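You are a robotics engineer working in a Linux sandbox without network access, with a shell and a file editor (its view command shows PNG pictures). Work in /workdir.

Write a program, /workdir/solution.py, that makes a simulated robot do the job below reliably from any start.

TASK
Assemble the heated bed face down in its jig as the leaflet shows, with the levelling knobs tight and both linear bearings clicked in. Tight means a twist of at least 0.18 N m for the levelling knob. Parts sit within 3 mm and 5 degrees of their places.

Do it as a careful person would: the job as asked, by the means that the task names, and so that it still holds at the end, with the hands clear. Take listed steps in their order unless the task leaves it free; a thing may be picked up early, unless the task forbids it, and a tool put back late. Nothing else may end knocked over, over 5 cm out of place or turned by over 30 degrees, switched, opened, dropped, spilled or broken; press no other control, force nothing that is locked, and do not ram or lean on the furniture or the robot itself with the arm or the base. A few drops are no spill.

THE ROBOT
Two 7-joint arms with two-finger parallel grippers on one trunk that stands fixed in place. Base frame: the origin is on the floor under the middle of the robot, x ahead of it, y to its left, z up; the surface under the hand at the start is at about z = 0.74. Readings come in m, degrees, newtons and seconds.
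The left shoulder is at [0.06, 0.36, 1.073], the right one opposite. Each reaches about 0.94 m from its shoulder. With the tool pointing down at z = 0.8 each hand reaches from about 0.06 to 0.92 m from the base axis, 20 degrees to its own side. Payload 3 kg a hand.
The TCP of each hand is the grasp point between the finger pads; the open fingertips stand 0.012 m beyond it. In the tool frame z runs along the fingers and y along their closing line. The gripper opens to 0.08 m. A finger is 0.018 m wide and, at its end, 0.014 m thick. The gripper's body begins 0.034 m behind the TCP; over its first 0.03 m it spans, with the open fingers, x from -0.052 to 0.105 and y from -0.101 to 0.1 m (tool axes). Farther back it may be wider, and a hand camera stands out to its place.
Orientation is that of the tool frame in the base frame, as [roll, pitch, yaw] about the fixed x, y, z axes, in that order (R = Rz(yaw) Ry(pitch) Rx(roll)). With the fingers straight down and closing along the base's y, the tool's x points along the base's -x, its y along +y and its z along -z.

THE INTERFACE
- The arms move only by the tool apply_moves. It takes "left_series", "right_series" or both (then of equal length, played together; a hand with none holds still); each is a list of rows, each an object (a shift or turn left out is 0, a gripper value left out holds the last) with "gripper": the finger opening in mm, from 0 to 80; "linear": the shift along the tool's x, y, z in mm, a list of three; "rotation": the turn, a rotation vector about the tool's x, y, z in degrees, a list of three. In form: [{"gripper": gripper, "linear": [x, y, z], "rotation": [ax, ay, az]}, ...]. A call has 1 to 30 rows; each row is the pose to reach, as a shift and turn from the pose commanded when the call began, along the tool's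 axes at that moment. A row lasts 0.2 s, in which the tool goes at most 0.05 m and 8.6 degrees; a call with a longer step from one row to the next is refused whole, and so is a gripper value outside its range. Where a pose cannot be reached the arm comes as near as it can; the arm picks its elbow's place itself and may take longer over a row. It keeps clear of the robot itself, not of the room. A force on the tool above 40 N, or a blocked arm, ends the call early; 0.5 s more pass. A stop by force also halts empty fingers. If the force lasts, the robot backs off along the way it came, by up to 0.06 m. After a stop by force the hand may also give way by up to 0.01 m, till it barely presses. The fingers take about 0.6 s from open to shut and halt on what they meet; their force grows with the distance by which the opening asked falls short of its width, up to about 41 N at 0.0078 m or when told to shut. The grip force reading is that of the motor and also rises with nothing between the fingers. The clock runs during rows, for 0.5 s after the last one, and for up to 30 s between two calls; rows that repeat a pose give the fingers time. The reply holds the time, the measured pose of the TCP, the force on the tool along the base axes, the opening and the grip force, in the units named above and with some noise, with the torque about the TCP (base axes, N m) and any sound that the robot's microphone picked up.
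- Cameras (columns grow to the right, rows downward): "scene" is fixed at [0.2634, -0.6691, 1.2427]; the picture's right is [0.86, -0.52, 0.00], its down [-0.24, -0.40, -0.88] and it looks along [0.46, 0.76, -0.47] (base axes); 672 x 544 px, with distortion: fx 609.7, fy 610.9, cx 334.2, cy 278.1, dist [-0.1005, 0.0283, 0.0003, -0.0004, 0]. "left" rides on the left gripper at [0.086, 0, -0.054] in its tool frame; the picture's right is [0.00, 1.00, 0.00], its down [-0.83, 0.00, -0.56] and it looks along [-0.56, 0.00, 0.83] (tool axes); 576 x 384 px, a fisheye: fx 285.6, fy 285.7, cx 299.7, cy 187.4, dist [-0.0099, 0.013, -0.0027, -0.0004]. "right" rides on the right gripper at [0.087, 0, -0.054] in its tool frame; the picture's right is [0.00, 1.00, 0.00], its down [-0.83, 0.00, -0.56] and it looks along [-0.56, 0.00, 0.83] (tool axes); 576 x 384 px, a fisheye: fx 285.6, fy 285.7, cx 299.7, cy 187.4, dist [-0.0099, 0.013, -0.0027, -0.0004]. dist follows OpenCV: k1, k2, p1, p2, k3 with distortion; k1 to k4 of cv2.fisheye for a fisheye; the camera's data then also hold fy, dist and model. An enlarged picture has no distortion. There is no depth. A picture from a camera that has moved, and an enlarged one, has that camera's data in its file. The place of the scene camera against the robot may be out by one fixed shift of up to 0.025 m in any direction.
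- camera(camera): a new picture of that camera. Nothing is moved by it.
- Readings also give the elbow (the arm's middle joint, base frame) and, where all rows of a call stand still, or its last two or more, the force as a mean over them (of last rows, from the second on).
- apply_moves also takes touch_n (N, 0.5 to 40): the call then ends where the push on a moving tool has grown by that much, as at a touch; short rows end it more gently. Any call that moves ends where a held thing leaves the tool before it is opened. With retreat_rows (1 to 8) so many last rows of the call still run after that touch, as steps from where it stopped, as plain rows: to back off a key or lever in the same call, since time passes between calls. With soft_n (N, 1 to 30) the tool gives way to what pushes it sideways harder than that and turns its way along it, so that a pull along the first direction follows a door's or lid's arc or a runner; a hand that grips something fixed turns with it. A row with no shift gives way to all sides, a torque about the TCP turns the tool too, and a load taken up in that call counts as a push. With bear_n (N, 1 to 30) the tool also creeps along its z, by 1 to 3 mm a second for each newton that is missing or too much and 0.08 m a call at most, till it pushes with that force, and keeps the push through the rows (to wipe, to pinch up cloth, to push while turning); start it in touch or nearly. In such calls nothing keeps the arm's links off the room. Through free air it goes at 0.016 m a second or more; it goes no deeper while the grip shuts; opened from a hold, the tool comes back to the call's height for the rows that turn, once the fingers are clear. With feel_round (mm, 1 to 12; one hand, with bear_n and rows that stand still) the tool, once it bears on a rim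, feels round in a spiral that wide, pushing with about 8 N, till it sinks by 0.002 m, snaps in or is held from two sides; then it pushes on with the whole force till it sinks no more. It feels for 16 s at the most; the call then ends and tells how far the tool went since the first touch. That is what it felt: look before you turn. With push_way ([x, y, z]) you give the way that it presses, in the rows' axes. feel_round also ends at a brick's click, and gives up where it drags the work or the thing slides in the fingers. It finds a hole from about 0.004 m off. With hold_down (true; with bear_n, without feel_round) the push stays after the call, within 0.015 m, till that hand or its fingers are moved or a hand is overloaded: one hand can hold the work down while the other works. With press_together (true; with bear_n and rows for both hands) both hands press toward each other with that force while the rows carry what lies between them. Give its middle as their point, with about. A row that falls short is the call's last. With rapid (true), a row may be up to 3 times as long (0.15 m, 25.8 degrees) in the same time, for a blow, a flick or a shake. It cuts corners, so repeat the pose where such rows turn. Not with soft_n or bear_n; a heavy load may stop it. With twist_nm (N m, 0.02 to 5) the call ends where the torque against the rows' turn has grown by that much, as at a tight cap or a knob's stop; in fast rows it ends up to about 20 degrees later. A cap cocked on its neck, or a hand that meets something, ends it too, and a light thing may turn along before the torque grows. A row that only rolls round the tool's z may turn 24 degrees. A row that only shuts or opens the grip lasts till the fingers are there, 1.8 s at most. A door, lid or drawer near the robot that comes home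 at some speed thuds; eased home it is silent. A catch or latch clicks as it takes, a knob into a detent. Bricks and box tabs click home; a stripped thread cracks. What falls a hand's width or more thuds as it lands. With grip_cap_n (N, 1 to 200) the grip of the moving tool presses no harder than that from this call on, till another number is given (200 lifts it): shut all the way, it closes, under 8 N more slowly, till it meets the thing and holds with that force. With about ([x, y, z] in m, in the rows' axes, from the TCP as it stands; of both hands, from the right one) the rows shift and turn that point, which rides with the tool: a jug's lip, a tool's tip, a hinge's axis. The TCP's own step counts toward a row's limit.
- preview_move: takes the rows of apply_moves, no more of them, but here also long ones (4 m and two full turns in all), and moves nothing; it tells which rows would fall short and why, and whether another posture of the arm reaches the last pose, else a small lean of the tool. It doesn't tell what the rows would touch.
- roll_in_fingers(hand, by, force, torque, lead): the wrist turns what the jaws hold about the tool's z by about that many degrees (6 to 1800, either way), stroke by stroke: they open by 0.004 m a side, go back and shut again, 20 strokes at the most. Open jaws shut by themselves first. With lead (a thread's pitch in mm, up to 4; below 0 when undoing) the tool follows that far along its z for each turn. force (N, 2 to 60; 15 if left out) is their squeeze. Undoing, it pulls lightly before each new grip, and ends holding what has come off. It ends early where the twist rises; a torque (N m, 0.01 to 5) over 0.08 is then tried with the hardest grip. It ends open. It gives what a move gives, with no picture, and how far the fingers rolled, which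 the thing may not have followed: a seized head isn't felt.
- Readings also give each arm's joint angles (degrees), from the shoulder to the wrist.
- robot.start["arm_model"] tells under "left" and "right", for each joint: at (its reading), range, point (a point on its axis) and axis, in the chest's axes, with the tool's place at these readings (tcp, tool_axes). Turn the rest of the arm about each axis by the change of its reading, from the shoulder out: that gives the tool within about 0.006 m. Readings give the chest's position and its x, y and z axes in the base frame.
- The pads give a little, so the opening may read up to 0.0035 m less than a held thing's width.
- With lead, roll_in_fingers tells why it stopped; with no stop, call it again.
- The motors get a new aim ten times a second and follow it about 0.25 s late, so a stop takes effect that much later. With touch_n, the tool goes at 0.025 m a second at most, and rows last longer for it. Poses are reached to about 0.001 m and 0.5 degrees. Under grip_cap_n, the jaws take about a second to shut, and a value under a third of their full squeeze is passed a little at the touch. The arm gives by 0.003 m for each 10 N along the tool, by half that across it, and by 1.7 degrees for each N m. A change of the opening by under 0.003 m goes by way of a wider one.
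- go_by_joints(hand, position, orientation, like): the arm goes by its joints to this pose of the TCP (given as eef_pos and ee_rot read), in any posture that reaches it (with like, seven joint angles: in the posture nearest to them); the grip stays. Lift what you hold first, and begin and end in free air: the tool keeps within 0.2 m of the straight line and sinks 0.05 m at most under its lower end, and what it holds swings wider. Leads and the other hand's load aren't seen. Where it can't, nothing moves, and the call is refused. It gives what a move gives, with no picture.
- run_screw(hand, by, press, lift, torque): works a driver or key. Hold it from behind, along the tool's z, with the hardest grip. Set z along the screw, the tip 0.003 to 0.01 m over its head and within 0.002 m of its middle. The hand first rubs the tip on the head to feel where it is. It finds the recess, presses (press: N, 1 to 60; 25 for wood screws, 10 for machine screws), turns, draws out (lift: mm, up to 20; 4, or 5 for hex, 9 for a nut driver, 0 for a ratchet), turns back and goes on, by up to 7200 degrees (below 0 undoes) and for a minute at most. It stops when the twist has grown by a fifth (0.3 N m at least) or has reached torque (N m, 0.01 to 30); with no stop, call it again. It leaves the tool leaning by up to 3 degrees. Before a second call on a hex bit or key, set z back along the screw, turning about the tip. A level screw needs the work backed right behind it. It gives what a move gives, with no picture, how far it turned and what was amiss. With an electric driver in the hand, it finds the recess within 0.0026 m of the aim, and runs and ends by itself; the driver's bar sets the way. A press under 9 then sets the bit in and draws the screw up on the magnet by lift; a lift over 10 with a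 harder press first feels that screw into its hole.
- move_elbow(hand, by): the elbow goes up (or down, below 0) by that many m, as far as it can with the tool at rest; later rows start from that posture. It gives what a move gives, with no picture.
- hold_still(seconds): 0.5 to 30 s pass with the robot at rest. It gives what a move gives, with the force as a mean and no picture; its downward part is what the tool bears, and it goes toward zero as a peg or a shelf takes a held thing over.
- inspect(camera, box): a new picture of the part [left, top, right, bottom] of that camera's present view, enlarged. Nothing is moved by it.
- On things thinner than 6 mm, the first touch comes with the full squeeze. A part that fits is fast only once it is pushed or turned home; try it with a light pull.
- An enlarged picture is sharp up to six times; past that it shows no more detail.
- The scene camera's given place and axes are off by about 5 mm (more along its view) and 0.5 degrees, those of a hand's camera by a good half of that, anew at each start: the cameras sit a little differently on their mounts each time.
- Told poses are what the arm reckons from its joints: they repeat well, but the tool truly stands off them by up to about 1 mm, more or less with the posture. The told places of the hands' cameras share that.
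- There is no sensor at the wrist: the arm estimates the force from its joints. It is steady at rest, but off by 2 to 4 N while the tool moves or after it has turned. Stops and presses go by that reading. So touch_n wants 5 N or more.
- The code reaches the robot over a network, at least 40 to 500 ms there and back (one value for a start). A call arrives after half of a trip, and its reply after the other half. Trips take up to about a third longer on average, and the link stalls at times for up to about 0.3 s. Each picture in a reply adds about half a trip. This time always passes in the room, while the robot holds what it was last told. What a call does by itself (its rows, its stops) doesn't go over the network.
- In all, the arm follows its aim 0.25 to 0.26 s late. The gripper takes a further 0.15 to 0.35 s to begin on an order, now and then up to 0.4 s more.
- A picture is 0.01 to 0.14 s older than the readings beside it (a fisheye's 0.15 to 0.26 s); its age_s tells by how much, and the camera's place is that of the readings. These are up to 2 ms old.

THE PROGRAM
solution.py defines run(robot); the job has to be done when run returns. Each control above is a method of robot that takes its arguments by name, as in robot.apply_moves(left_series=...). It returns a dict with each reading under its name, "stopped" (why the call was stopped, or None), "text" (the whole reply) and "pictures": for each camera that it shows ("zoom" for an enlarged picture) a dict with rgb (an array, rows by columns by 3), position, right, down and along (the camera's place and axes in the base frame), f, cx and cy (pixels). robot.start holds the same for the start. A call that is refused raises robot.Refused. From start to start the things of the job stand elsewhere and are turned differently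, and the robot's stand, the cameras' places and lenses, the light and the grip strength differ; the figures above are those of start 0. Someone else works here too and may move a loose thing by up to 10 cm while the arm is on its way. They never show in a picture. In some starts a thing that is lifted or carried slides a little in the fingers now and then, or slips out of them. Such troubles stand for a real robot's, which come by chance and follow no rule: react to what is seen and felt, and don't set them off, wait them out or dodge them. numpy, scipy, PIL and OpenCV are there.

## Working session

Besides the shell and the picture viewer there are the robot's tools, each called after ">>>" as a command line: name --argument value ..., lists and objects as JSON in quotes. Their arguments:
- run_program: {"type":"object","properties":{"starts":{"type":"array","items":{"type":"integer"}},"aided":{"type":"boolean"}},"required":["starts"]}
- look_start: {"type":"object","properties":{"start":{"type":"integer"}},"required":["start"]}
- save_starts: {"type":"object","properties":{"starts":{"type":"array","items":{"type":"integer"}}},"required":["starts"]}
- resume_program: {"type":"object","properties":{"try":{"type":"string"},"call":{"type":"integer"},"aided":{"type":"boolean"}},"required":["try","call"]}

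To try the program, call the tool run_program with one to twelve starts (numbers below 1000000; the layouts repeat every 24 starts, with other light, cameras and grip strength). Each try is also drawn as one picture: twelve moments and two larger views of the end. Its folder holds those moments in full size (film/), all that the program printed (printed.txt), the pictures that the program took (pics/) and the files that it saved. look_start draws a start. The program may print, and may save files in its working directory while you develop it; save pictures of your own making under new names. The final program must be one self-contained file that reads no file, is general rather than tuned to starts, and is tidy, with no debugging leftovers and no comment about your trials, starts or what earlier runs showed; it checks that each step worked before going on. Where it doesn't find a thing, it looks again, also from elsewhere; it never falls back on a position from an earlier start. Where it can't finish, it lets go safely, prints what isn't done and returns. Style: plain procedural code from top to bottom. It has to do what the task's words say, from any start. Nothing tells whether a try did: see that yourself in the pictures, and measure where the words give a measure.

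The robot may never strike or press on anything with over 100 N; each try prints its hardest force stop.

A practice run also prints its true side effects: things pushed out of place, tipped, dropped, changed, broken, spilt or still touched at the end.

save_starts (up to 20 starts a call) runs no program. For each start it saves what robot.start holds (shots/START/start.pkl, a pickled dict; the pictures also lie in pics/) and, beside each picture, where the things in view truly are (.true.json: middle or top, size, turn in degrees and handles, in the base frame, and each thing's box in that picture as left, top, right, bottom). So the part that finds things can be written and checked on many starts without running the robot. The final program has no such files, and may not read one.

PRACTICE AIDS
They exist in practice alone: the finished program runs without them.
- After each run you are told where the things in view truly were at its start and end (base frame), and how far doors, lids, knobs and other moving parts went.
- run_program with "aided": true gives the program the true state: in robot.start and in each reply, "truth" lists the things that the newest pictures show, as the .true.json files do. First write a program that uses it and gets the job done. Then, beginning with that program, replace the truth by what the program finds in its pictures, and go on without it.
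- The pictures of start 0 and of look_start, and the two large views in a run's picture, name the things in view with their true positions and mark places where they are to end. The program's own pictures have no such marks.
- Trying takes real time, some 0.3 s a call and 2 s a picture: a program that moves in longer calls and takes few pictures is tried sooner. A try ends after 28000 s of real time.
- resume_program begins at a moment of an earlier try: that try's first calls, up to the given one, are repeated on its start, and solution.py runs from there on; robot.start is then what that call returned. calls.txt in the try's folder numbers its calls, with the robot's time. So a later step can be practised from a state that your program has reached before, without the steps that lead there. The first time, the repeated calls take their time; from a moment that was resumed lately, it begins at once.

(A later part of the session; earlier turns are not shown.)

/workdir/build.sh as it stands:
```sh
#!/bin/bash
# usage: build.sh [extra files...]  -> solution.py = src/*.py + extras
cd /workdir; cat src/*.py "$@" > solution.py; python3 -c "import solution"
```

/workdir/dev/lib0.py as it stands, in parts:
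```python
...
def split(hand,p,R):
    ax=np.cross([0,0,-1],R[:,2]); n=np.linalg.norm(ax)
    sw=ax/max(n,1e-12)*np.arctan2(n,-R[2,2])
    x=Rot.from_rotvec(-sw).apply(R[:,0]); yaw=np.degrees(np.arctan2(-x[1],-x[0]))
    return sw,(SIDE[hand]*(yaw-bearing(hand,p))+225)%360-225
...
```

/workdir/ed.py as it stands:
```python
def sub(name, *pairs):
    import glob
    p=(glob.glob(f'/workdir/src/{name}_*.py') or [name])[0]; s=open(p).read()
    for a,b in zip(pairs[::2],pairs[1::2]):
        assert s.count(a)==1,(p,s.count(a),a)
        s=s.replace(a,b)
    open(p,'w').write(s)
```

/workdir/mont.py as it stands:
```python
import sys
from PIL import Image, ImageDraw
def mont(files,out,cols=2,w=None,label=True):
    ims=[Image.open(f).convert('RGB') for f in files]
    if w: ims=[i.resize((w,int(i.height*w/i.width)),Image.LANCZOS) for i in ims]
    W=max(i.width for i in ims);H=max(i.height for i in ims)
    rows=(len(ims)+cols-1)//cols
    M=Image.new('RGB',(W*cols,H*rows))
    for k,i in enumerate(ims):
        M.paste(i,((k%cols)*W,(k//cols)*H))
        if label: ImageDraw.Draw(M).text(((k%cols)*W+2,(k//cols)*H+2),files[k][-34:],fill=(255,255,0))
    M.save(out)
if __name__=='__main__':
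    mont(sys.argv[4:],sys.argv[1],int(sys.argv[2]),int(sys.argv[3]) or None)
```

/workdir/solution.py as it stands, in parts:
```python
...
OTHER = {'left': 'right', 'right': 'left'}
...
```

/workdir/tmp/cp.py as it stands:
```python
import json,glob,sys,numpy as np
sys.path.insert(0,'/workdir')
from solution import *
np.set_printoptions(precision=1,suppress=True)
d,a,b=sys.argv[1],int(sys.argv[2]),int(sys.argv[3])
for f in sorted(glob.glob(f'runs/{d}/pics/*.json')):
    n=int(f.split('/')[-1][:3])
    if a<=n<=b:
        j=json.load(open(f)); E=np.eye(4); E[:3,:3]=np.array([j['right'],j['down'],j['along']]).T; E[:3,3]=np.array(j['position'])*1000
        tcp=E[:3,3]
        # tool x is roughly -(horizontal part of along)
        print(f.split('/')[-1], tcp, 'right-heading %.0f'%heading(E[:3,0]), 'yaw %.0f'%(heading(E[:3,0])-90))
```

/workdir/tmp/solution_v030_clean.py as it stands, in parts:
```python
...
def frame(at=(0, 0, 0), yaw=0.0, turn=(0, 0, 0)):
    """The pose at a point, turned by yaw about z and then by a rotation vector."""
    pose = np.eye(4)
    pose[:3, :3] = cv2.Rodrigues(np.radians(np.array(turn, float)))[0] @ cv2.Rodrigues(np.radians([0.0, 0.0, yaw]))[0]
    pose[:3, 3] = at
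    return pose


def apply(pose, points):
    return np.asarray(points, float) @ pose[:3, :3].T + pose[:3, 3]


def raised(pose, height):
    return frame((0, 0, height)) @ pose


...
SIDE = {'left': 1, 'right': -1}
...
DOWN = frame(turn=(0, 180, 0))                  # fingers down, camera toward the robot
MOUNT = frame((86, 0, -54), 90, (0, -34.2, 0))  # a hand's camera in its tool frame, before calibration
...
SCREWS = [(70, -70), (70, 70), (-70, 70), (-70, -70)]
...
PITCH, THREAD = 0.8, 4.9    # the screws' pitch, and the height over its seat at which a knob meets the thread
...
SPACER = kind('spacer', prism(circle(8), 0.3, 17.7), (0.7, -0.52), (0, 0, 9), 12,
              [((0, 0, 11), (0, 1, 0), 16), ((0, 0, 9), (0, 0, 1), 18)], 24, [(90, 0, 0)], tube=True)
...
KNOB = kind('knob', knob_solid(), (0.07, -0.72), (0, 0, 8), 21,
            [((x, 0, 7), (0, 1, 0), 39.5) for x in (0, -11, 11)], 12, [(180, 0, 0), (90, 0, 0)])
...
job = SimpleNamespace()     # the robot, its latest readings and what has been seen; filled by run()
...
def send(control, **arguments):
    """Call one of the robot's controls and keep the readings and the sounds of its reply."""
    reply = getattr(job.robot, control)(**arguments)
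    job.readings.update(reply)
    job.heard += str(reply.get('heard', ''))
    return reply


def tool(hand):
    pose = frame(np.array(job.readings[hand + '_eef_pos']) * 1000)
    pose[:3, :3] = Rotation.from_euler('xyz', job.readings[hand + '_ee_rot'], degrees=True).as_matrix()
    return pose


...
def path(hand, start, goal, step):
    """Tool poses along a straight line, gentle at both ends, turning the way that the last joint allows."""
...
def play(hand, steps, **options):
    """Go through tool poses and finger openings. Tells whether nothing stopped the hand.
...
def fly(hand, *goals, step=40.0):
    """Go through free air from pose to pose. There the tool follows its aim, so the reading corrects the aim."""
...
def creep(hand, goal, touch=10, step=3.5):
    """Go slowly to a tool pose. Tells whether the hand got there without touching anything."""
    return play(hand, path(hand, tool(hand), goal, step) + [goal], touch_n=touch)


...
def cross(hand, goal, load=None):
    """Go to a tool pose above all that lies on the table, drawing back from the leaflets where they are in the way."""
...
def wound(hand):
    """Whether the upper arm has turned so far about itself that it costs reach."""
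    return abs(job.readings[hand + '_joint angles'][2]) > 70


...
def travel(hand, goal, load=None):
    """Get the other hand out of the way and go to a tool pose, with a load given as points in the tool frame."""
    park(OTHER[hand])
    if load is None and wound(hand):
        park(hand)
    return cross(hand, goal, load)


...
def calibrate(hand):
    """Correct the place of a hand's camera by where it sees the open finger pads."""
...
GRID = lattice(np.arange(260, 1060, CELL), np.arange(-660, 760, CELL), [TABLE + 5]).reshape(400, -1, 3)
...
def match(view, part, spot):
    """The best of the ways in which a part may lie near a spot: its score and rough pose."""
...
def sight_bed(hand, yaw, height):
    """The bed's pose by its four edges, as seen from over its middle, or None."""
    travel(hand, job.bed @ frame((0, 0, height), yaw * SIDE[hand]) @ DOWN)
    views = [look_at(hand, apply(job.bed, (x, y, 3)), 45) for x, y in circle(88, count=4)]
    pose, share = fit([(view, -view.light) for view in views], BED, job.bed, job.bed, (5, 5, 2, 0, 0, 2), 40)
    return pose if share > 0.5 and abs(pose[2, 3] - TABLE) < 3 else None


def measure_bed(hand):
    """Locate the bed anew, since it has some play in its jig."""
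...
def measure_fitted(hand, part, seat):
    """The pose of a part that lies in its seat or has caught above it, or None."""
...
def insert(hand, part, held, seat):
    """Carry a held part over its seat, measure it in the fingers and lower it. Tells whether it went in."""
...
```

```bash
cd /workdir && sed -n '/== call 483/,/== call 583/p' runs/032_start133/trace.txt | grep -E "fit[0-9]+ " | cut -c1-150; ls runs/032_start133/pics | grep png | awk -F_ '$1>=530 && $1<=650' | tr '\n' ' '
```

```text
  fit153 pic126 sight_bed<measure_bed at=[653.8 139.7 738.8] d=[-0.3 -0.2  0.3 -0.  -0.  -0. ] q=0.88
  fit154 pic128 refine<measure_loose at=[ 810.7 -192.5  740. ] d=[ 0.3  0.3  0.  -0.  -0.   3.3] q=0.93
  fit155 pic128 refine<measure_loose at=[ 811.  -192.5  739.9] d=[ 0.6  0.3 -0.1 -0.   0.   5.7] q=0.40
  fit156 pic128 refine<measure_loose at=[ 810.8 -192.5  740. ] d=[ 0.4  0.3  0.   0.   0.  -6.6] q=0.92
  fit157 pic129 refine<measure_loose at=[ 810.3 -192.5  740.1] d=[-0.4 -0.   0.   0.  -0.  -0.1] q=0.99
  fit158 pic129 refine<measure_loose at=[ 810.3 -192.5  740.1] d=[-0.4 -0.   0.1  0.  -0.   9.9] q=0.99
  fit159 pic129 refine<measure_loose at=[ 810.3 -192.5  740.1] d=[ -0.4  -0.    0.    0.   -0.  -10. ] q=0.99
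  fit160 pic130 refine<measure_held at=[ 810.5 -192.   797.8] d=[-0.8 -0.1 -0.2  0.4  0.7  0.1] q=0.91
  fit161 pic130 refine<measure_held at=[ 810.5 -192.   797.8] d=[-0.9 -0.1 -0.2  0.4  0.7 -9.7] q=0.91
  fit162 pic130 refine<measure_held at=[ 810.5 -192.   797.8] d=[-0.9 -0.2 -0.2  0.4  0.6  9.8] q=0.91
  fit163 pic134 refine<measure_loose at=[601.3 -41.6 740.5] d=[ 0.1  0.4  0.5 -0.  -0.  -0.2] q=0.89
  fit164 pic134 refine<measure_loose at=[601.  -41.6 740.3] d=[-0.2  0.4  0.3 -0.  -0.   8.4] q=0.85
  fit165 pic134 refine<measure_loose at=[601.4 -41.6 740.4] d=[ 0.2  0.4  0.4 -0.  -0.  -9.7] q=0.80
  fit166 pic135 refine<measure_loose at=[598.7 -39.3 739.5] d=[-2.5  2.3 -1.   0.   0.   0.3] q=1.00
  fit167 pic135 refine<measure_loose at=[598.7 -39.3 739.6] d=[-2.5  2.3 -0.9  0.  -0.  10.2] q=1.00
  fit168 pic135 refine<measure_loose at=[598.7 -39.4 739.5] d=[-2.5  2.3 -1.   0.   0.  -9.6] q=1.00
  fit169 pic136 refine<measure_held at=[583.9  68.9 797.5] d=[-1.1 -0.   0.4 -0.2  0.6  0.1] q=1.00
  fit170 pic136 refine<measure_held at=[583.8  68.9 797.5] d=[-1.2 -0.   0.4 -0.2  0.5 -9.7] q=1.00
  fit171 pic136 refine<measure_held at=[583.9  68.9 797.5] d=[-1.1 -0.   0.4 -0.2  0.6  9.8] q=1.00
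  fit172 pic137 refine<measure_fitted at=[584.   70.  762.8] d=[ 0.   0.4  0.  -0.1  0.   0.5] q=0.29
  fit173 pic137 refine<measure_fitted at=[583.6  70.2 762.6] d=[-0.2  0.1 -0.2  0.1 -0.  -5.8] q=1.00
  fit174 pic137 refine<measure_fitted at=[583.6  70.2 762.6] d=[-0.2  0.  -0.2  0.  -0.   4. ] q=1.00
  fit176 pic137 refine<measure_fitted at=[583.6  70.1 762.5] d=[-0.1  0.1 -5.3  0.2 -0.1 -5.8] q=1.00
  fit177 pic137 refine<measure_fitted at=[583.6  70.1 762.5] d=[-0.1  0.  -5.3  0.  -0.1  4. ] q=1.00
  fit180 pic137 refine<measure_fitted at=[583.6  70.1 762.6] d=[ -0.1   0.  -10.2   0.   -0.1   3.9] q=0.99
537_zoom.png 539_zoom.png 540_zoom.png 541_zoom.png 542_zoom.png 545_right.png 546_zoom.png 548_zoom.png 554_zoom.png 557_right.png 564_right.png 567_left.png 568_zoom.png 571_zoom.png 578_zoom.png 641_zoom.png 643_zoom.png 645_zoom.png 647_zoom.png 648_zoom.png 649_zoom.png 650_zoom.png 
```

```bash
cd /workdir && python3 mont.py tmp/m1.png 3 500 runs/032_start133/pics/578_zoom.png runs/031_start133/pics/588_zoom.png runs/031_start133/pics/600_zoom.png; python3 tmp/cp.py 032_start133 578 578; cat runs/031_start133/pics/588_zoom.json; echo; cat runs/031_start133/pics/600_zoom.json
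```

```text
578_zoom.json [585.3 155.6 865.9] right-heading -0 yaw -90
{"position": [0.5835, 0.1549, 0.8663], "right": [1.0, 0.0001, 0.0031], "down": [-0.0017, -0.8272, 0.5619], "along": [0.0027, -0.5619, -0.8272], "f": 711.4, "cx": 303.7, "cy": -31.6, "age_s": 0.177}
{"position": [0.5852, 0.1558, 0.8644], "right": [1.0, -0.0081, 0.0023], "down": [-0.0079, -0.8178, 0.5754], "along": [-0.0028, -0.5754, -0.8179], "f": 708.2, "cx": 303.5, "cy": -28.8, "age_s": 0.204}
```

View /workdir/tmp/m1.png

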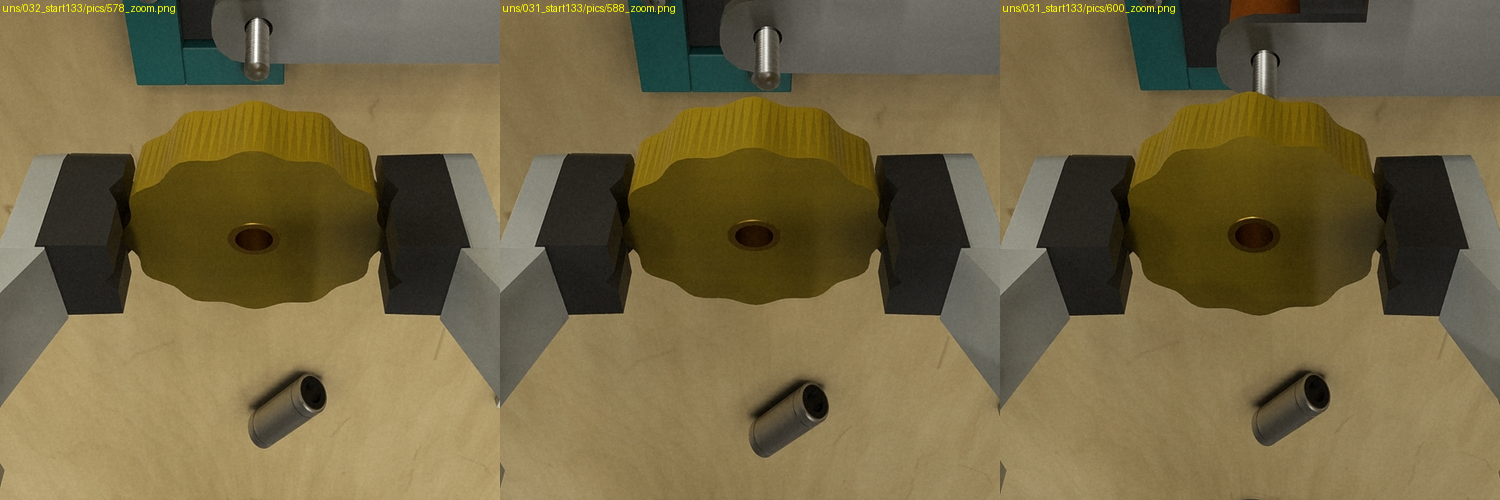

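```bash
cd /workdir && cat > tmp/ks.py <<'E'
import glob,re,numpy as np
np.set_printoptions(precision=1,suppress=True,linewidth=200)
A=[];
for d in sorted(glob.glob('runs/02[0-9]_start*')+glob.glob('runs/03[02]_start*')):
    try: L=open(d+'/trace.txt').read().split('\n')
    except: continue
    part='';seq=[]
    for l in L:
        if l.startswith('== call'): part=l.split('(')[1].split(',')[0]; seq=[]
        m=re.match(r'#(\d+) \d+ (\w) (\S+) \[(.*?)\] F=\[(.*?)\](.*)',l)
        if m and '<sink' in m[3]: seq.append((m[3][0],float(m[4].split()[2]),m[5],'touch' in m[6]))
        if l.startswith('  > sink'):
            if part=='knob':
                z=float(re.search(r'\[(.*?)\]',l)[1].split()[2])
                if len(seq)==2: A.append([seq[0][1]-z,seq[1][1]-z,seq[0][3],seq[1][3],*map(float,seq[1][2].split())])
                else: print(d[5:],l[-6:],' '.join(f"{k}{h-z:.1f}{'T' if t else ''}" for k,h,F,t in seq))
            seq=[]
A=np.array(A);print(len(A));print(np.percentile(A,[0,1,5,25,50,75,95,99,100],axis=0));print(A[:,2:4].mean(0))
E
python3 tmp/ks.py
```

```text
020_start14 > True c6.6 s1.9 c2.9 c-0.3
020_start21 > True c7.2 s3.1 c4.2 c0.4T
023_start44 > True c6.8 s2.8 c3.7 c0.0T
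026_start84 > True c6.7 s2.5 c3.6 c-0.3T
027_start97 > True c6.6 s2.3 c3.6 c-0.2T
028_start101 > True c7.2 s3.0 c3.0 c0.0T
028_start106 > True c7.6T s3.7 c3.6 c0.2T
028_start110 > True c7.9T s3.3 c3.3 c0.6T
029_start108 > True c7.6 s4.1 c4.2 c0.2T
029_start109 > True c8.0T s3.0 c3.0 c0.8T
029_start115 > True c7.2T s3.0 c3.1 c-0.2T
030_start127 > True c7.0 s2.9 c3.6 c-0.1T
030_start131 > True c7.5T s3.1 c3.2 c-0.1
320
[[ 1.7 -1.2  0.   0.  -6.  -3.  -2. ]
 [ 2.6 -0.7  0.   0.  -5.  -2.8 -1.8]
 [ 2.9 -0.4  0.   0.  -4.  -2.   0. ]
 [ 3.3 -0.1  0.   0.  -2.   0.   1. ]
 [ 3.5  0.1  0.   0.  -1.   0.   4. ]
 [ 3.8  0.3  0.   1.   0.   1.   5. ]
 [ 4.1  0.7  0.   1.   2.   3.   7. ]
 [ 4.5  0.9  0.   1.   2.8  3.   8. ]
 [ 4.6  1.9  0.   1.   5.   4.   9. ]]
[0.  0.3]
```

```bash
cd /workdir && python3 - <<'E'
from ed import sub
sub('b', '''def wound(hand):
    """Whether the upper arm has turned so far about itself that it costs reach."""
    return abs(job.readings[hand + '_joint angles'][2]) > 70


def park(hand):
''', '''def winding(hand):
    """How far the upper arm is turned about itself. That builds up as the arm works, till the elbow swings inward."""
    return abs(job.readings[hand + '_joint angles'][2])


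def park(hand):
    """Take a hand out of the way and unwind its arm there."""
''', "cross(hand, place) and wound(hand):", "cross(hand, place) and winding(hand) > 35:",
"if load is None and wound(hand):", "if load is None and winding(hand) > 70:")
sub('a', '''SCREW_TOP = 37.0
''', '''KNOB_SEATS = [(x, y, 24) for x, y in SCREWS]
SCREW_TOP = 37.0
''')
sub('f', '''def take(fitter, part):
''', '''def screwed_on(part, pose):
    """Whether a part is a knob on one of the screws, which would lift the bed with it."""
    return part is KNOB and norm(apply(job.bed, KNOB_SEATS) - pose[:3, 3], axis=1).min() < THREAD + 2


def take(fitter, part):
''', '''        misses.append(spot)
        if pose is None:
''', '''        misses.append(spot)
        if pose is None or screwed_on(part, pose):
''')
sub('g', '''    for _ in range(7):
        measure_bed(hand)
        seat = job.bed @ place
''', '''    for attempt in range(7):
        measure_bed(hand)
        seat = job.bed @ place
        if attempt and pose is None:    # the part may have been missed only because the bed has shifted
            pose = measure_fitted(hand, part, seat)
''', "[(KNOB, frame((x, y, 24))) for x, y in SCREWS]", "[(KNOB, frame(seat)) for seat in KNOB_SEATS]")
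E
./build.sh && diff tmp/solution_v030_clean.py solution.py; awk 'length>120' solution.py; grep -n "wound" solution.py; cp -r src src_v033; cp solution.py tmp/solution_v033_clean.py
python3 - <<'E'
import sys; sys.path.insert(0,'/workdir')
from solution import *
job.bed=frame((655,140,739))
print(screwed_on(KNOB,frame((585,70,764))),screwed_on(KNOB,frame((585,70,768.5))),screwed_on(KNOB,frame((585,70,777))),screwed_on(KNOB,frame((585,0,740))),screwed_on(SPACER,frame((585,70,764))))
E
```

```text
179a180
> KNOB_SEATS = [(x, y, 24) for x, y in SCREWS]
350,352c351,353
< def wound(hand):
<     """Whether the upper arm has turned so far about itself that it costs reach."""
<     return abs(job.readings[hand + '_joint angles'][2]) > 70
---
> def winding(hand):
>     """How far the upper arm is turned about itself. That builds up as the arm works, till the elbow swings inward."""
>     return abs(job.readings[hand + '_joint angles'][2])
355a357
>     """Take a hand out of the way and unwind its arm there."""
357c359
<     if norm((tool(hand) - place)[:3, 3]) > 20 and cross(hand, place) and wound(hand):
---
>     if norm((tool(hand) - place)[:3, 3]) > 20 and cross(hand, place) and winding(hand) > 35:
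367c369
<     if load is None and wound(hand):
---
>     if load is None and winding(hand) > 70:
1099a1102,1106
> def screwed_on(part, pose):
>     """Whether a part is a knob on one of the screws, which would lift the bed with it."""
>     return part is KNOB and norm(apply(job.bed, KNOB_SEATS) - pose[:3, 3], axis=1).min() < THREAD + 2
> 
> 
1114c1121
<         if pose is None:
---
>         if pose is None or screwed_on(part, pose):
1310c1317
<     for _ in range(7):
---
>     for attempt in range(7):
1312a1320,1321
>         if attempt and pose is None:    # the part may have been missed only because the bed has shifted
>             pose = measure_fitted(hand, part, seat)
1350c1359
<     steps += [(KNOB, frame((x, y, 24))) for x, y in SCREWS]
---
>     steps += [(KNOB, frame(seat)) for seat in KNOB_SEATS]
True True False False False
```

```bash
cd /workdir && cat > dev/p33.py <<'E'


def run(robot):
    np.set_printoptions(precision=1, suppress=True, linewidth=200)
    job.robot, job.readings, job.heard = robot, dict(robot.start), ''
    job.aim = {hand: tool(hand) for hand in SIDE}
    job.bed, job.backdrop, job.fitted, job.surveys = frame(), GRID[-1, :, 0], [], 0
    def show(tag, h):
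        r = job.readings
        print(tag, h[0], round(r['clock']), tool(h)[:3, 3], np.int32(r[h + '_joint angles']), np.array(r[h + '_force']), (r.get('stopped') or '')[:30])
    def joints(h, like):
        try:
            send('go_by_joints', hand=h, position=job.readings[h + '_eef_pos'], orientation=job.readings[h + '_ee_rot'], like=like)
        except robot.Refused as e:
            print('refused', str(e)[:100])
        job.aim[h] = tool(h)
    for h, s in (('right', -1), ('left', 1)):
        park(h); show('park', h)
        for q in (40, -45):
            joints(h, [-1.3 * q * s, -8, q * s, 138, 0, 47, 0]); show('wound', h)
            joints(h, [0, 10, 0, 130, 0, 50, 0]); show('unwound', h)
    h = 'left'
    goal = frame((585, 70, 850), -90) @ DOWN
    for like in (None, [-120, -47, 139, 110, 37, 50, -70]):
        travel(h, goal)
        if like: joints(h, like)
        fly(h, raised(goal, -18), step=10); show('fly', h)
        for dz in (-27, -33):
            ok = creep(h, raised(goal, dz)); show(f'creep {ok} {850 + dz}', h)
    park(h); show('park', h)
E
./build.sh dev/p33.py
```

```text
(no output)
```

>>> run_program --starts '[133]' --aided true

```text
start 133: the program ran to its end; ended at 46 s after 21 calls; force stops 0; side effects: none; picture: runs/033_start133/film.png
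truly, at the start (base frame, m): cable guide middle [0.445, 0.073, 0.747], turned 152.0 degrees; short silicone spacer middle [0.387, -0.149, 0.747], turned 22.0 degrees; silicone spacer middle [0.524, -0.139, 0.749], turned -51.0 degrees; silicone spacer middle [0.777, -0.001, 0.749], turned 95.0 degrees; silicone spacer middle [0.731, -0.077, 0.749], turned 104.0 degrees; bed carriage middle [0.704, 0.477, 0.749], turned -71.0 degrees; linear bearing middle [0.687, -0.013, 0.747], turned 111.0 degrees; linear bearing middle [0.594, -0.164, 0.747], turned 60.0 degrees; levelling knob middle [0.584, -0.009, 0.747], turned -75.0 degrees; levelling knob middle [0.81, -0.193, 0.747], turned 93.0 degrees; levelling knob middle [0.711, -0.215, 0.747], turned 121.0 degrees; levelling knob middle [0.568, 0.331, 0.747], turned 91.0 degrees; heated bed middle [0.655, 0.14, 0.758], turned -90.0 degrees; pinned planet carrier middle [0.58, -0.345, 0.755], turned -70.0 degrees; bare stepper motor middle [0.57, -0.455, 0.771], turned -86.0 degrees; leaflet middle [0.913, 0.101, 0.873], turned -88.0 degrees
truly, at the end (base frame, m): cable guide middle [0.445, 0.073, 0.747], turned 152.0 degrees; short silicone spacer middle [0.387, -0.149, 0.747], turned 22.0 degrees; silicone spacer middle [0.524, -0.139, 0.749], turned -51.0 degrees; silicone spacer middle [0.777, -0.001, 0.749], turned 95.0 degrees; silicone spacer middle [0.731, -0.077, 0.749], turned 104.0 degrees; bed carriage middle [0.704, 0.477, 0.749], turned -71.0 degrees; linear bearing middle [0.687, -0.013, 0.747], turned 111.0 degrees; linear bearing middle [0.594, -0.164, 0.747], turned 60.0 degrees; levelling knob middle [0.584, -0.009, 0.747], turned -75.0 degrees; levelling knob middle [0.81, -0.193, 0.747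], turned 93.0 degrees; levelling knob middle [0.711, -0.215, 0.747], turned 121.0 degrees; levelling knob middle [0.568, 0.331, 0.747], turned 91.0 degrees; bare stepper motor middle [0.57, -0.455, 0.771], turned -86.0 degrees; pinned planet carrier middle [0.58, -0.345, 0.755], turned -70.0 degrees; ring gear housing middle [0.707, -0.418, 0.751], turned -78.0 degrees; bearing bridge middle [0.728, -0.756, 0.758], turned -98.0 degrees
park r 3 [ 499.8 -540.8  980.1] [ -2  -5 -19 139  -2  45 -20] [1.7 1.3 0.4] 
wound r 5 [ 499.8 -541.2  980.6] [ 35  -9 -57 138 -11  46 -14] [ 1.3  0.4 -0.5] 
unwound r 7 [ 499.8 -541.4  980.2] [ -3  -5 -18 139  -2  45 -20] [0.4 2.2 2.1] 
wound r 9 [ 500.3 -541.3  980.1] [-49  -5  27 138   3  46 -25] [ 0.   2.1 -0.9] 
unwound r 11 [ 500.3 -541.4  980.5] [ -5  -5 -17 138  -2  46 -21] [ 0.3  0.6 -0.8] 
park l 13 [499.9 540.  979.8] [ -7  -5 -14 139  -1  45 -20] [ 0.3 -0.3 -0.3] 
wound l 15 [499.9 539.9 980.1] [-38  -5  16 139   2  46 -23] [ 0.2 -1.4  0.6] 
unwound l 17 [500.1 540.3 980.4] [ -4  -5 -18 139  -2  46 -20] [ 0.7 -0.9  0.2] 
wound l 19 [500.  540.4 980.8] [ 41 -11 -63 138 -14  47 -11] [-0.3 -0.8 -0.3] 
unwound l 21 [500.3 540.6 981.4] [ -2  -5 -19 139  -3  46 -19] [-0.6 -1.6  0.1] 
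fly l 26 [585.5  70.5 832.5] [ 21  29   7 116  -5  34 -57] [-0.8  3.4 -1.1] 
creep True 823 l 28 [584.2  70.  822.8] [ 22  30   6 116  -6  33 -56] [-0.3 -0.4 -0.9] 
creep True 817 l 29 [584.6  70.4 816.5] [ 22  31   6 116  -6  32 -56] [-0.2  2.   1.2] 
fly l 36 [585.1  69.6 832.2] [-111  -38  139  114   38   41  -85] [ 0.2  0.5 -0.1] 
creep True 823 l 38 [585.2  69.5 823.1] [-111  -39  139  113   38   41  -86] [-0.9  0.   0.4] 
creep True 817 l 39 [585.   69.4 816.7] [-112  -40  140  113   39   41  -86] [-0.1  0.2  0.5] 
park l 46 [500.3 539.6 981. ] [ -4  -5 -18 139  -2  45 -20] [ 1.6 -3.9  1.4]
```

```bash
cd /workdir && ./build.sh && cmp solution.py tmp/solution_v033_clean.py
```

```text
(no output)
```

```bash
cd /workdir && cat > dev/p34.py <<'E'


def run(robot):
    np.set_printoptions(precision=1, suppress=True, linewidth=200)
    job.robot, job.readings, job.heard = robot, dict(robot.start), ''
    job.aim = {hand: tool(hand) for hand in SIDE}
    job.lens = {hand: robot.start['pictures'][hand] for hand in SIDE}
    job.wood = {hand: np.float32(np.median(job.lens[hand]['rgb'][20:200, 100:480], axis=(0, 1))) for hand in SIDE}
    job.mount = {hand: MOUNT for hand in SIDE}
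    job.bed, job.backdrop, job.fitted, job.surveys = frame((655, 140, 740)), GRID[-1, :, 0], [], 0
    globals()['winding'] = lambda h: 0
    h = 'left'
    travel(h, frame((400, 150, 1000)) @ DOWN); calibrate(h)
    for like in ([15, 25, 0, 110, 0, 40, -60], [-30, 42, 55, 105, -42, 54, -43], [-115, -40, 139, 105, 37, 50, -80]):
        travel(h, frame((655, 140, 890), -90) @ DOWN)
        try:
            send('go_by_joints', hand=h, position=job.readings[h + '_eef_pos'], orientation=job.readings[h + '_ee_rot'], like=like)
        except robot.Refused as e:
            print('refused', str(e)[:100])
        job.aim[h] = tool(h)
        pose = sight_bed(h, -90, 150)
        q = np.int32(job.readings[h + '_joint angles'])
        play(h, [10]); fly(h, frame((625, 110, 768), -90) @ DOWN, step=20)
        creep(h, frame((625, 110, 750), -90) @ DOWN, 7, 1.0); play(h, [tool(h)] * 2)
        print(q[:3], 'bed', None if pose is None else pose[:3, 3], 'touch z', tool(h)[2, 3].round(1), job.readings[h + '_force'][2])
        fly(h, frame((625, 110, 830), -90) @ DOWN, step=20); play(h, [80])
E
./build.sh dev/p34.py
```

```text
(no output)
```

>>> run_program --starts '[133,134,140]' --aided true

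```text
start 133: the program ran to its end; ended at 60 s after 43 calls; force stops 0; side effects: none; picture: runs/034_start133/film.png
truly, at the start (base frame, m): cable guide middle [0.445, 0.073, 0.747], turned 152.0 degrees; short silicone spacer middle [0.387, -0.149, 0.747], turned 22.0 degrees; silicone spacer middle [0.524, -0.139, 0.749], turned -51.0 degrees; silicone spacer middle [0.777, -0.001, 0.749], turned 95.0 degrees; silicone spacer middle [0.731, -0.077, 0.749], turned 104.0 degrees; bed carriage middle [0.704, 0.477, 0.749], turned -71.0 degrees; linear bearing middle [0.687, -0.013, 0.747], turned 111.0 degrees; linear bearing middle [0.594, -0.164, 0.747], turned 60.0 degrees; levelling knob middle [0.584, -0.009, 0.747], turned -75.0 degrees; levelling knob middle [0.81, -0.193, 0.747], turned 93.0 degrees; levelling knob middle [0.711, -0.215, 0.747], turned 121.0 degrees; levelling knob middle [0.568, 0.331, 0.747], turned 91.0 degrees; heated bed middle [0.655, 0.14, 0.758], turned -90.0 degrees; pinned planet carrier middle [0.58, -0.345, 0.755], turned -70.0 degrees; bare stepper motor middle [0.57, -0.455, 0.771], turned -86.0 degrees; leaflet middle [0.913, 0.101, 0.873], turned -88.0 degrees
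truly, at the end (base frame, m): cable guide middle [0.445, 0.073, 0.747], turned 152.0 degrees; short silicone spacer middle [0.387, -0.149, 0.747], turned 22.0 degrees; silicone spacer middle [0.524, -0.139, 0.749], turned -51.0 degrees; silicone spacer middle [0.777, -0.001, 0.749], turned 95.0 degrees; silicone spacer middle [0.731, -0.077, 0.749], turned 104.0 degrees; bed carriage middle [0.704, 0.477, 0.749], turned -71.0 degrees; linear bearing middle [0.687, -0.013, 0.747], turned 111.0 degrees; linear bearing middle [0.594, -0.164, 0.747], turned 60.0 degrees; levelling knob middle [0.584, -0.009, 0.747], turned -75.0 degrees; levelling knob middle [0.81, -0.193, 0.747], turned 93.0 degrees; levelling knob middle [0.711, -0.215, 0.747], turned 121.0 degrees; levelling knob middle [0.568, 0.331, 0.747], turned 91.0 degrees; heated bed middle [0.655, 0.14, 0.758], turned -90.0 degrees; bare stepper motor middle [0.57, -0.455, 0.771], turned -86.0 degrees; leaflet middle [0.913, 0.101, 0.873], turned -88.0 degrees; pinned planet carrier middle [0.58, -0.345, 0.755], turned -70.0 degrees
[15 27  5] bed [654.7 140.2 738.6] touch z 754.0 0.9
[-27  43  54] bed [654.3 139.5 738.9] touch z 753.8 -0.1
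[-117  -38  132] bed [656.4 139.1 742.1] touch z 757.1 -0.3

start 134: the program ran to its end; ended at 74 s after 43 calls; force stops 0; side effects: none; picture: runs/034_start134/film.png
truly, at the start (base frame, m): cable guide middle [0.675, 0.001, 0.747], turned 121.0 degrees; short silicone spacer middle [0.467, -0.097, 0.747], turned -10.0 degrees; silicone spacer middle [0.596, -0.265, 0.749], turned -18.0 degrees; silicone spacer middle [0.773, -0.186, 0.749], turned 59.0 degrees; silicone spacer middle [0.505, -0.16, 0.749], turned -97.0 degrees; bed carriage middle [0.564, 0.458, 0.749], turned 59.0 degrees; linear bearing middle [0.622, -0.169, 0.747], turned 165.0 degrees; linear bearing middle [0.727, -0.268, 0.747], turned -43.0 degrees; levelling knob middle [0.585, -0.057, 0.747], turned 166.0 degrees; levelling knob middle [0.76, -0.04, 0.747], turned -169.0 degrees; levelling knob middle [0.454, 0.076, 0.747], turned -151.0 degrees; levelling knob middle [0.492, 0.223, 0.747], turned -12.0 degrees; pinned planet carrier middle [0.58, -0.345, 0.755], turned -70.0 degrees; bare stepper motor middle [0.57, -0.455, 0.771], turned -86.0 degrees; ring gear housing middle [0.707, -0.418, 0.751], turned -78.0 degrees; heated bed middle [0.655, 0.14, 0.758], turned -90.0 degrees
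truly, at the end (base frame, m): cable guide middle [0.675, 0.001, 0.747], turned 121.0 degrees; short silicone spacer middle [0.467, -0.097, 0.747], turned -10.0 degrees; silicone spacer middle [0.596, -0.265, 0.749], turned -18.0 degrees; silicone spacer middle [0.773, -0.186, 0.749], turned 59.0 degrees; silicone spacer middle [0.505, -0.16, 0.749], turned -97.0 degrees; bed carriage middle [0.564, 0.458, 0.749], turned 59.0 degrees; linear bearing middle [0.622, -0.169, 0.747], turned 165.0 degrees; linear bearing middle [0.727, -0.268, 0.747], turned -43.0 degrees; levelling knob middle [0.585, -0.057, 0.747], turned 166.0 degrees; levelling knob middle [0.76, -0.04, 0.747], turned -169.0 degrees; levelling knob middle [0.454, 0.076, 0.747], turned -151.0 degrees; levelling knob middle [0.492, 0.223, 0.747], turned -12.0 degrees; heated bed middle [0.655, 0.14, 0.758], turned -90.0 degrees; bare stepper motor middle [0.57, -0.455, 0.771], turned -86.0 degrees; leaflet middle [0.905, 0.063, 0.873], turned -90.0 degrees; pinned planet carrier middle [0.58, -0.345, 0.755], turned -70.0 degrees
[13 27  7] bed [654.7 140.2 739.9] touch z 755.1 1.3
[-27  42  54] bed [655.  140.1 740. ] touch z 755.4 -0.5
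[-117  -38  133] bed [654.6 140.2 739.6] touch z 755.3 -0.3

start 140: the program ran to its end; ended at 63 s after 43 calls; force stops 0; side effects: none; picture: runs/034_start140/film.png
truly, at the start (base frame, m): cable guide middle [0.636, -0.015, 0.747], turned -80.0 degrees; short silicone spacer middle [0.777, 0.143, 0.747], turned 174.0 degrees; silicone spacer middle [0.585, -0.107, 0.749], turned -111.0 degrees; silicone spacer middle [0.43, 0.038, 0.749], turned -60.0 degrees; silicone spacer middle [0.746, -0.079, 0.749], turned -35.0 degrees; bed carriage middle [0.533, 0.379, 0.749], turned -36.0 degrees; linear bearing middle [0.515, -0.066, 0.747], turned -88.0 degrees; linear bearing middle [0.59, -0.19, 0.747], turned -92.0 degrees; levelling knob middle [0.916, -0.177, 0.747], turned 127.0 degrees; levelling knob middle [0.574, -0.023, 0.747], turned 67.0 degrees; levelling knob middle [0.437, -0.163, 0.747], turned 159.0 degrees; levelling knob middle [0.704, 0.295, 0.747], turned 0.0 degrees; pinned planet carrier middle [0.58, -0.345, 0.755], turned -70.0 degrees; bare stepper motor middle [0.57, -0.455, 0.771], turned -86.0 degrees; ring gear housing middle [0.707, -0.418, 0.751], turned -78.0 degrees; heated bed middle [0.655, 0.14, 0.758], turned -90.0 degrees
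truly, at the end (base frame, m): cable guide middle [0.636, -0.015, 0.747], turned -80.0 degrees; short silicone spacer middle [0.777, 0.143, 0.747], turned 174.0 degrees; silicone spacer middle [0.585, -0.107, 0.749], turned -111.0 degrees; silicone spacer middle [0.43, 0.038, 0.749], turned -60.0 degrees; silicone spacer middle [0.746, -0.079, 0.749], turned -35.0 degrees; bed carriage middle [0.533, 0.379, 0.749], turned -36.0 degrees; linear bearing middle [0.515, -0.066, 0.747], turned -88.0 degrees; linear bearing middle [0.59, -0.19, 0.747], turned -92.0 degrees; levelling knob middle [0.916, -0.177, 0.747], turned 127.0 degrees; levelling knob middle [0.574, -0.023, 0.747], turned 67.0 degrees; levelling knob middle [0.437, -0.163, 0.747], turned 159.0 degrees; levelling knob middle [0.704, 0.295, 0.747], turned 0.0 degrees; heated bed middle [0.655, 0.14, 0.758], turned -90.0 degrees; bare stepper motor middle [0.57, -0.455, 0.771], turned -86.0 degrees; leaflet middle [0.924, 0.095, 0.873], turned -90.0 degrees; pinned planet carrier middle [0.58, -0.345, 0.755], turned -70.0 degrees
[14 27  5] bed [654.2 138.9 739.7] touch z 755.1 1.3
[-27  42  54] bed [654.2 138.7 739.8] touch z 755.0 0.1
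[-118  -37  134] bed [654.3 138.9 739.6] touch z 755.6 -0.1
```

```bash
cd /workdir && ./build.sh && cmp solution.py tmp/solution_v033_clean.py
```

```text
(no output)
```

```bash
cd /workdir && python3 - <<'E'
from ed import sub
sub('b', '''    """Get the other hand out of the way and go to a tool pose, with a load given as points in the tool frame."""
    park(OTHER[hand])
    if load is None and winding(hand) > 70:
        park(hand)
    return cross(hand, goal, load)
''', '''    """Get the other hand out of the way and go to a tool pose, with a load given as points in the tool frame."""
    park(OTHER[hand])
    arrived = cross(hand, goal, load)
    if load is None and winding(hand) > 70:     # in that posture the arm reaches less far, and its readings shift
        park(hand)
        arrived = cross(hand, goal)
    return arrived
''')
E
./build.sh && awk 'length>120' solution.py; sed -n 348,376p solution.py; rm -r src_v033; cp -r src src_v035; cp solution.py tmp/solution_v035_clean.py
```

```text
    return fly(hand, *way, goal)


def winding(hand):
    """How far the upper arm is turned about itself. That builds up as the arm works, till the elbow swings inward."""
    return abs(job.readings[hand + '_joint angles'][2])


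def park(hand):
    """Take a hand out of the way and unwind its arm there."""
    place = frame((500, 540 * SIDE[hand], 980)) @ DOWN
    if norm((tool(hand) - place)[:3, 3]) > 20 and cross(hand, place) and winding(hand) > 35:
        with suppress(job.robot.Refused):
            send('go_by_joints', hand=hand, position=job.readings[hand + '_eef_pos'],
                 orientation=job.readings[hand + '_ee_rot'], like=[0, 10, 0, 130, 0, 50, 0])
            job.aim[hand] = tool(hand)


def travel(hand, goal, load=None):
    """Get the other hand out of the way and go to a tool pose, with a load given as points in the tool frame."""
    park(OTHER[hand])
    arrived = cross(hand, goal, load)
    if load is None and winding(hand) > 70:     # in that posture the arm reaches less far, and its readings shift
        park(hand)
        arrived = cross(hand, goal)
    return arrived


def let_go(hand, opening=0):
```

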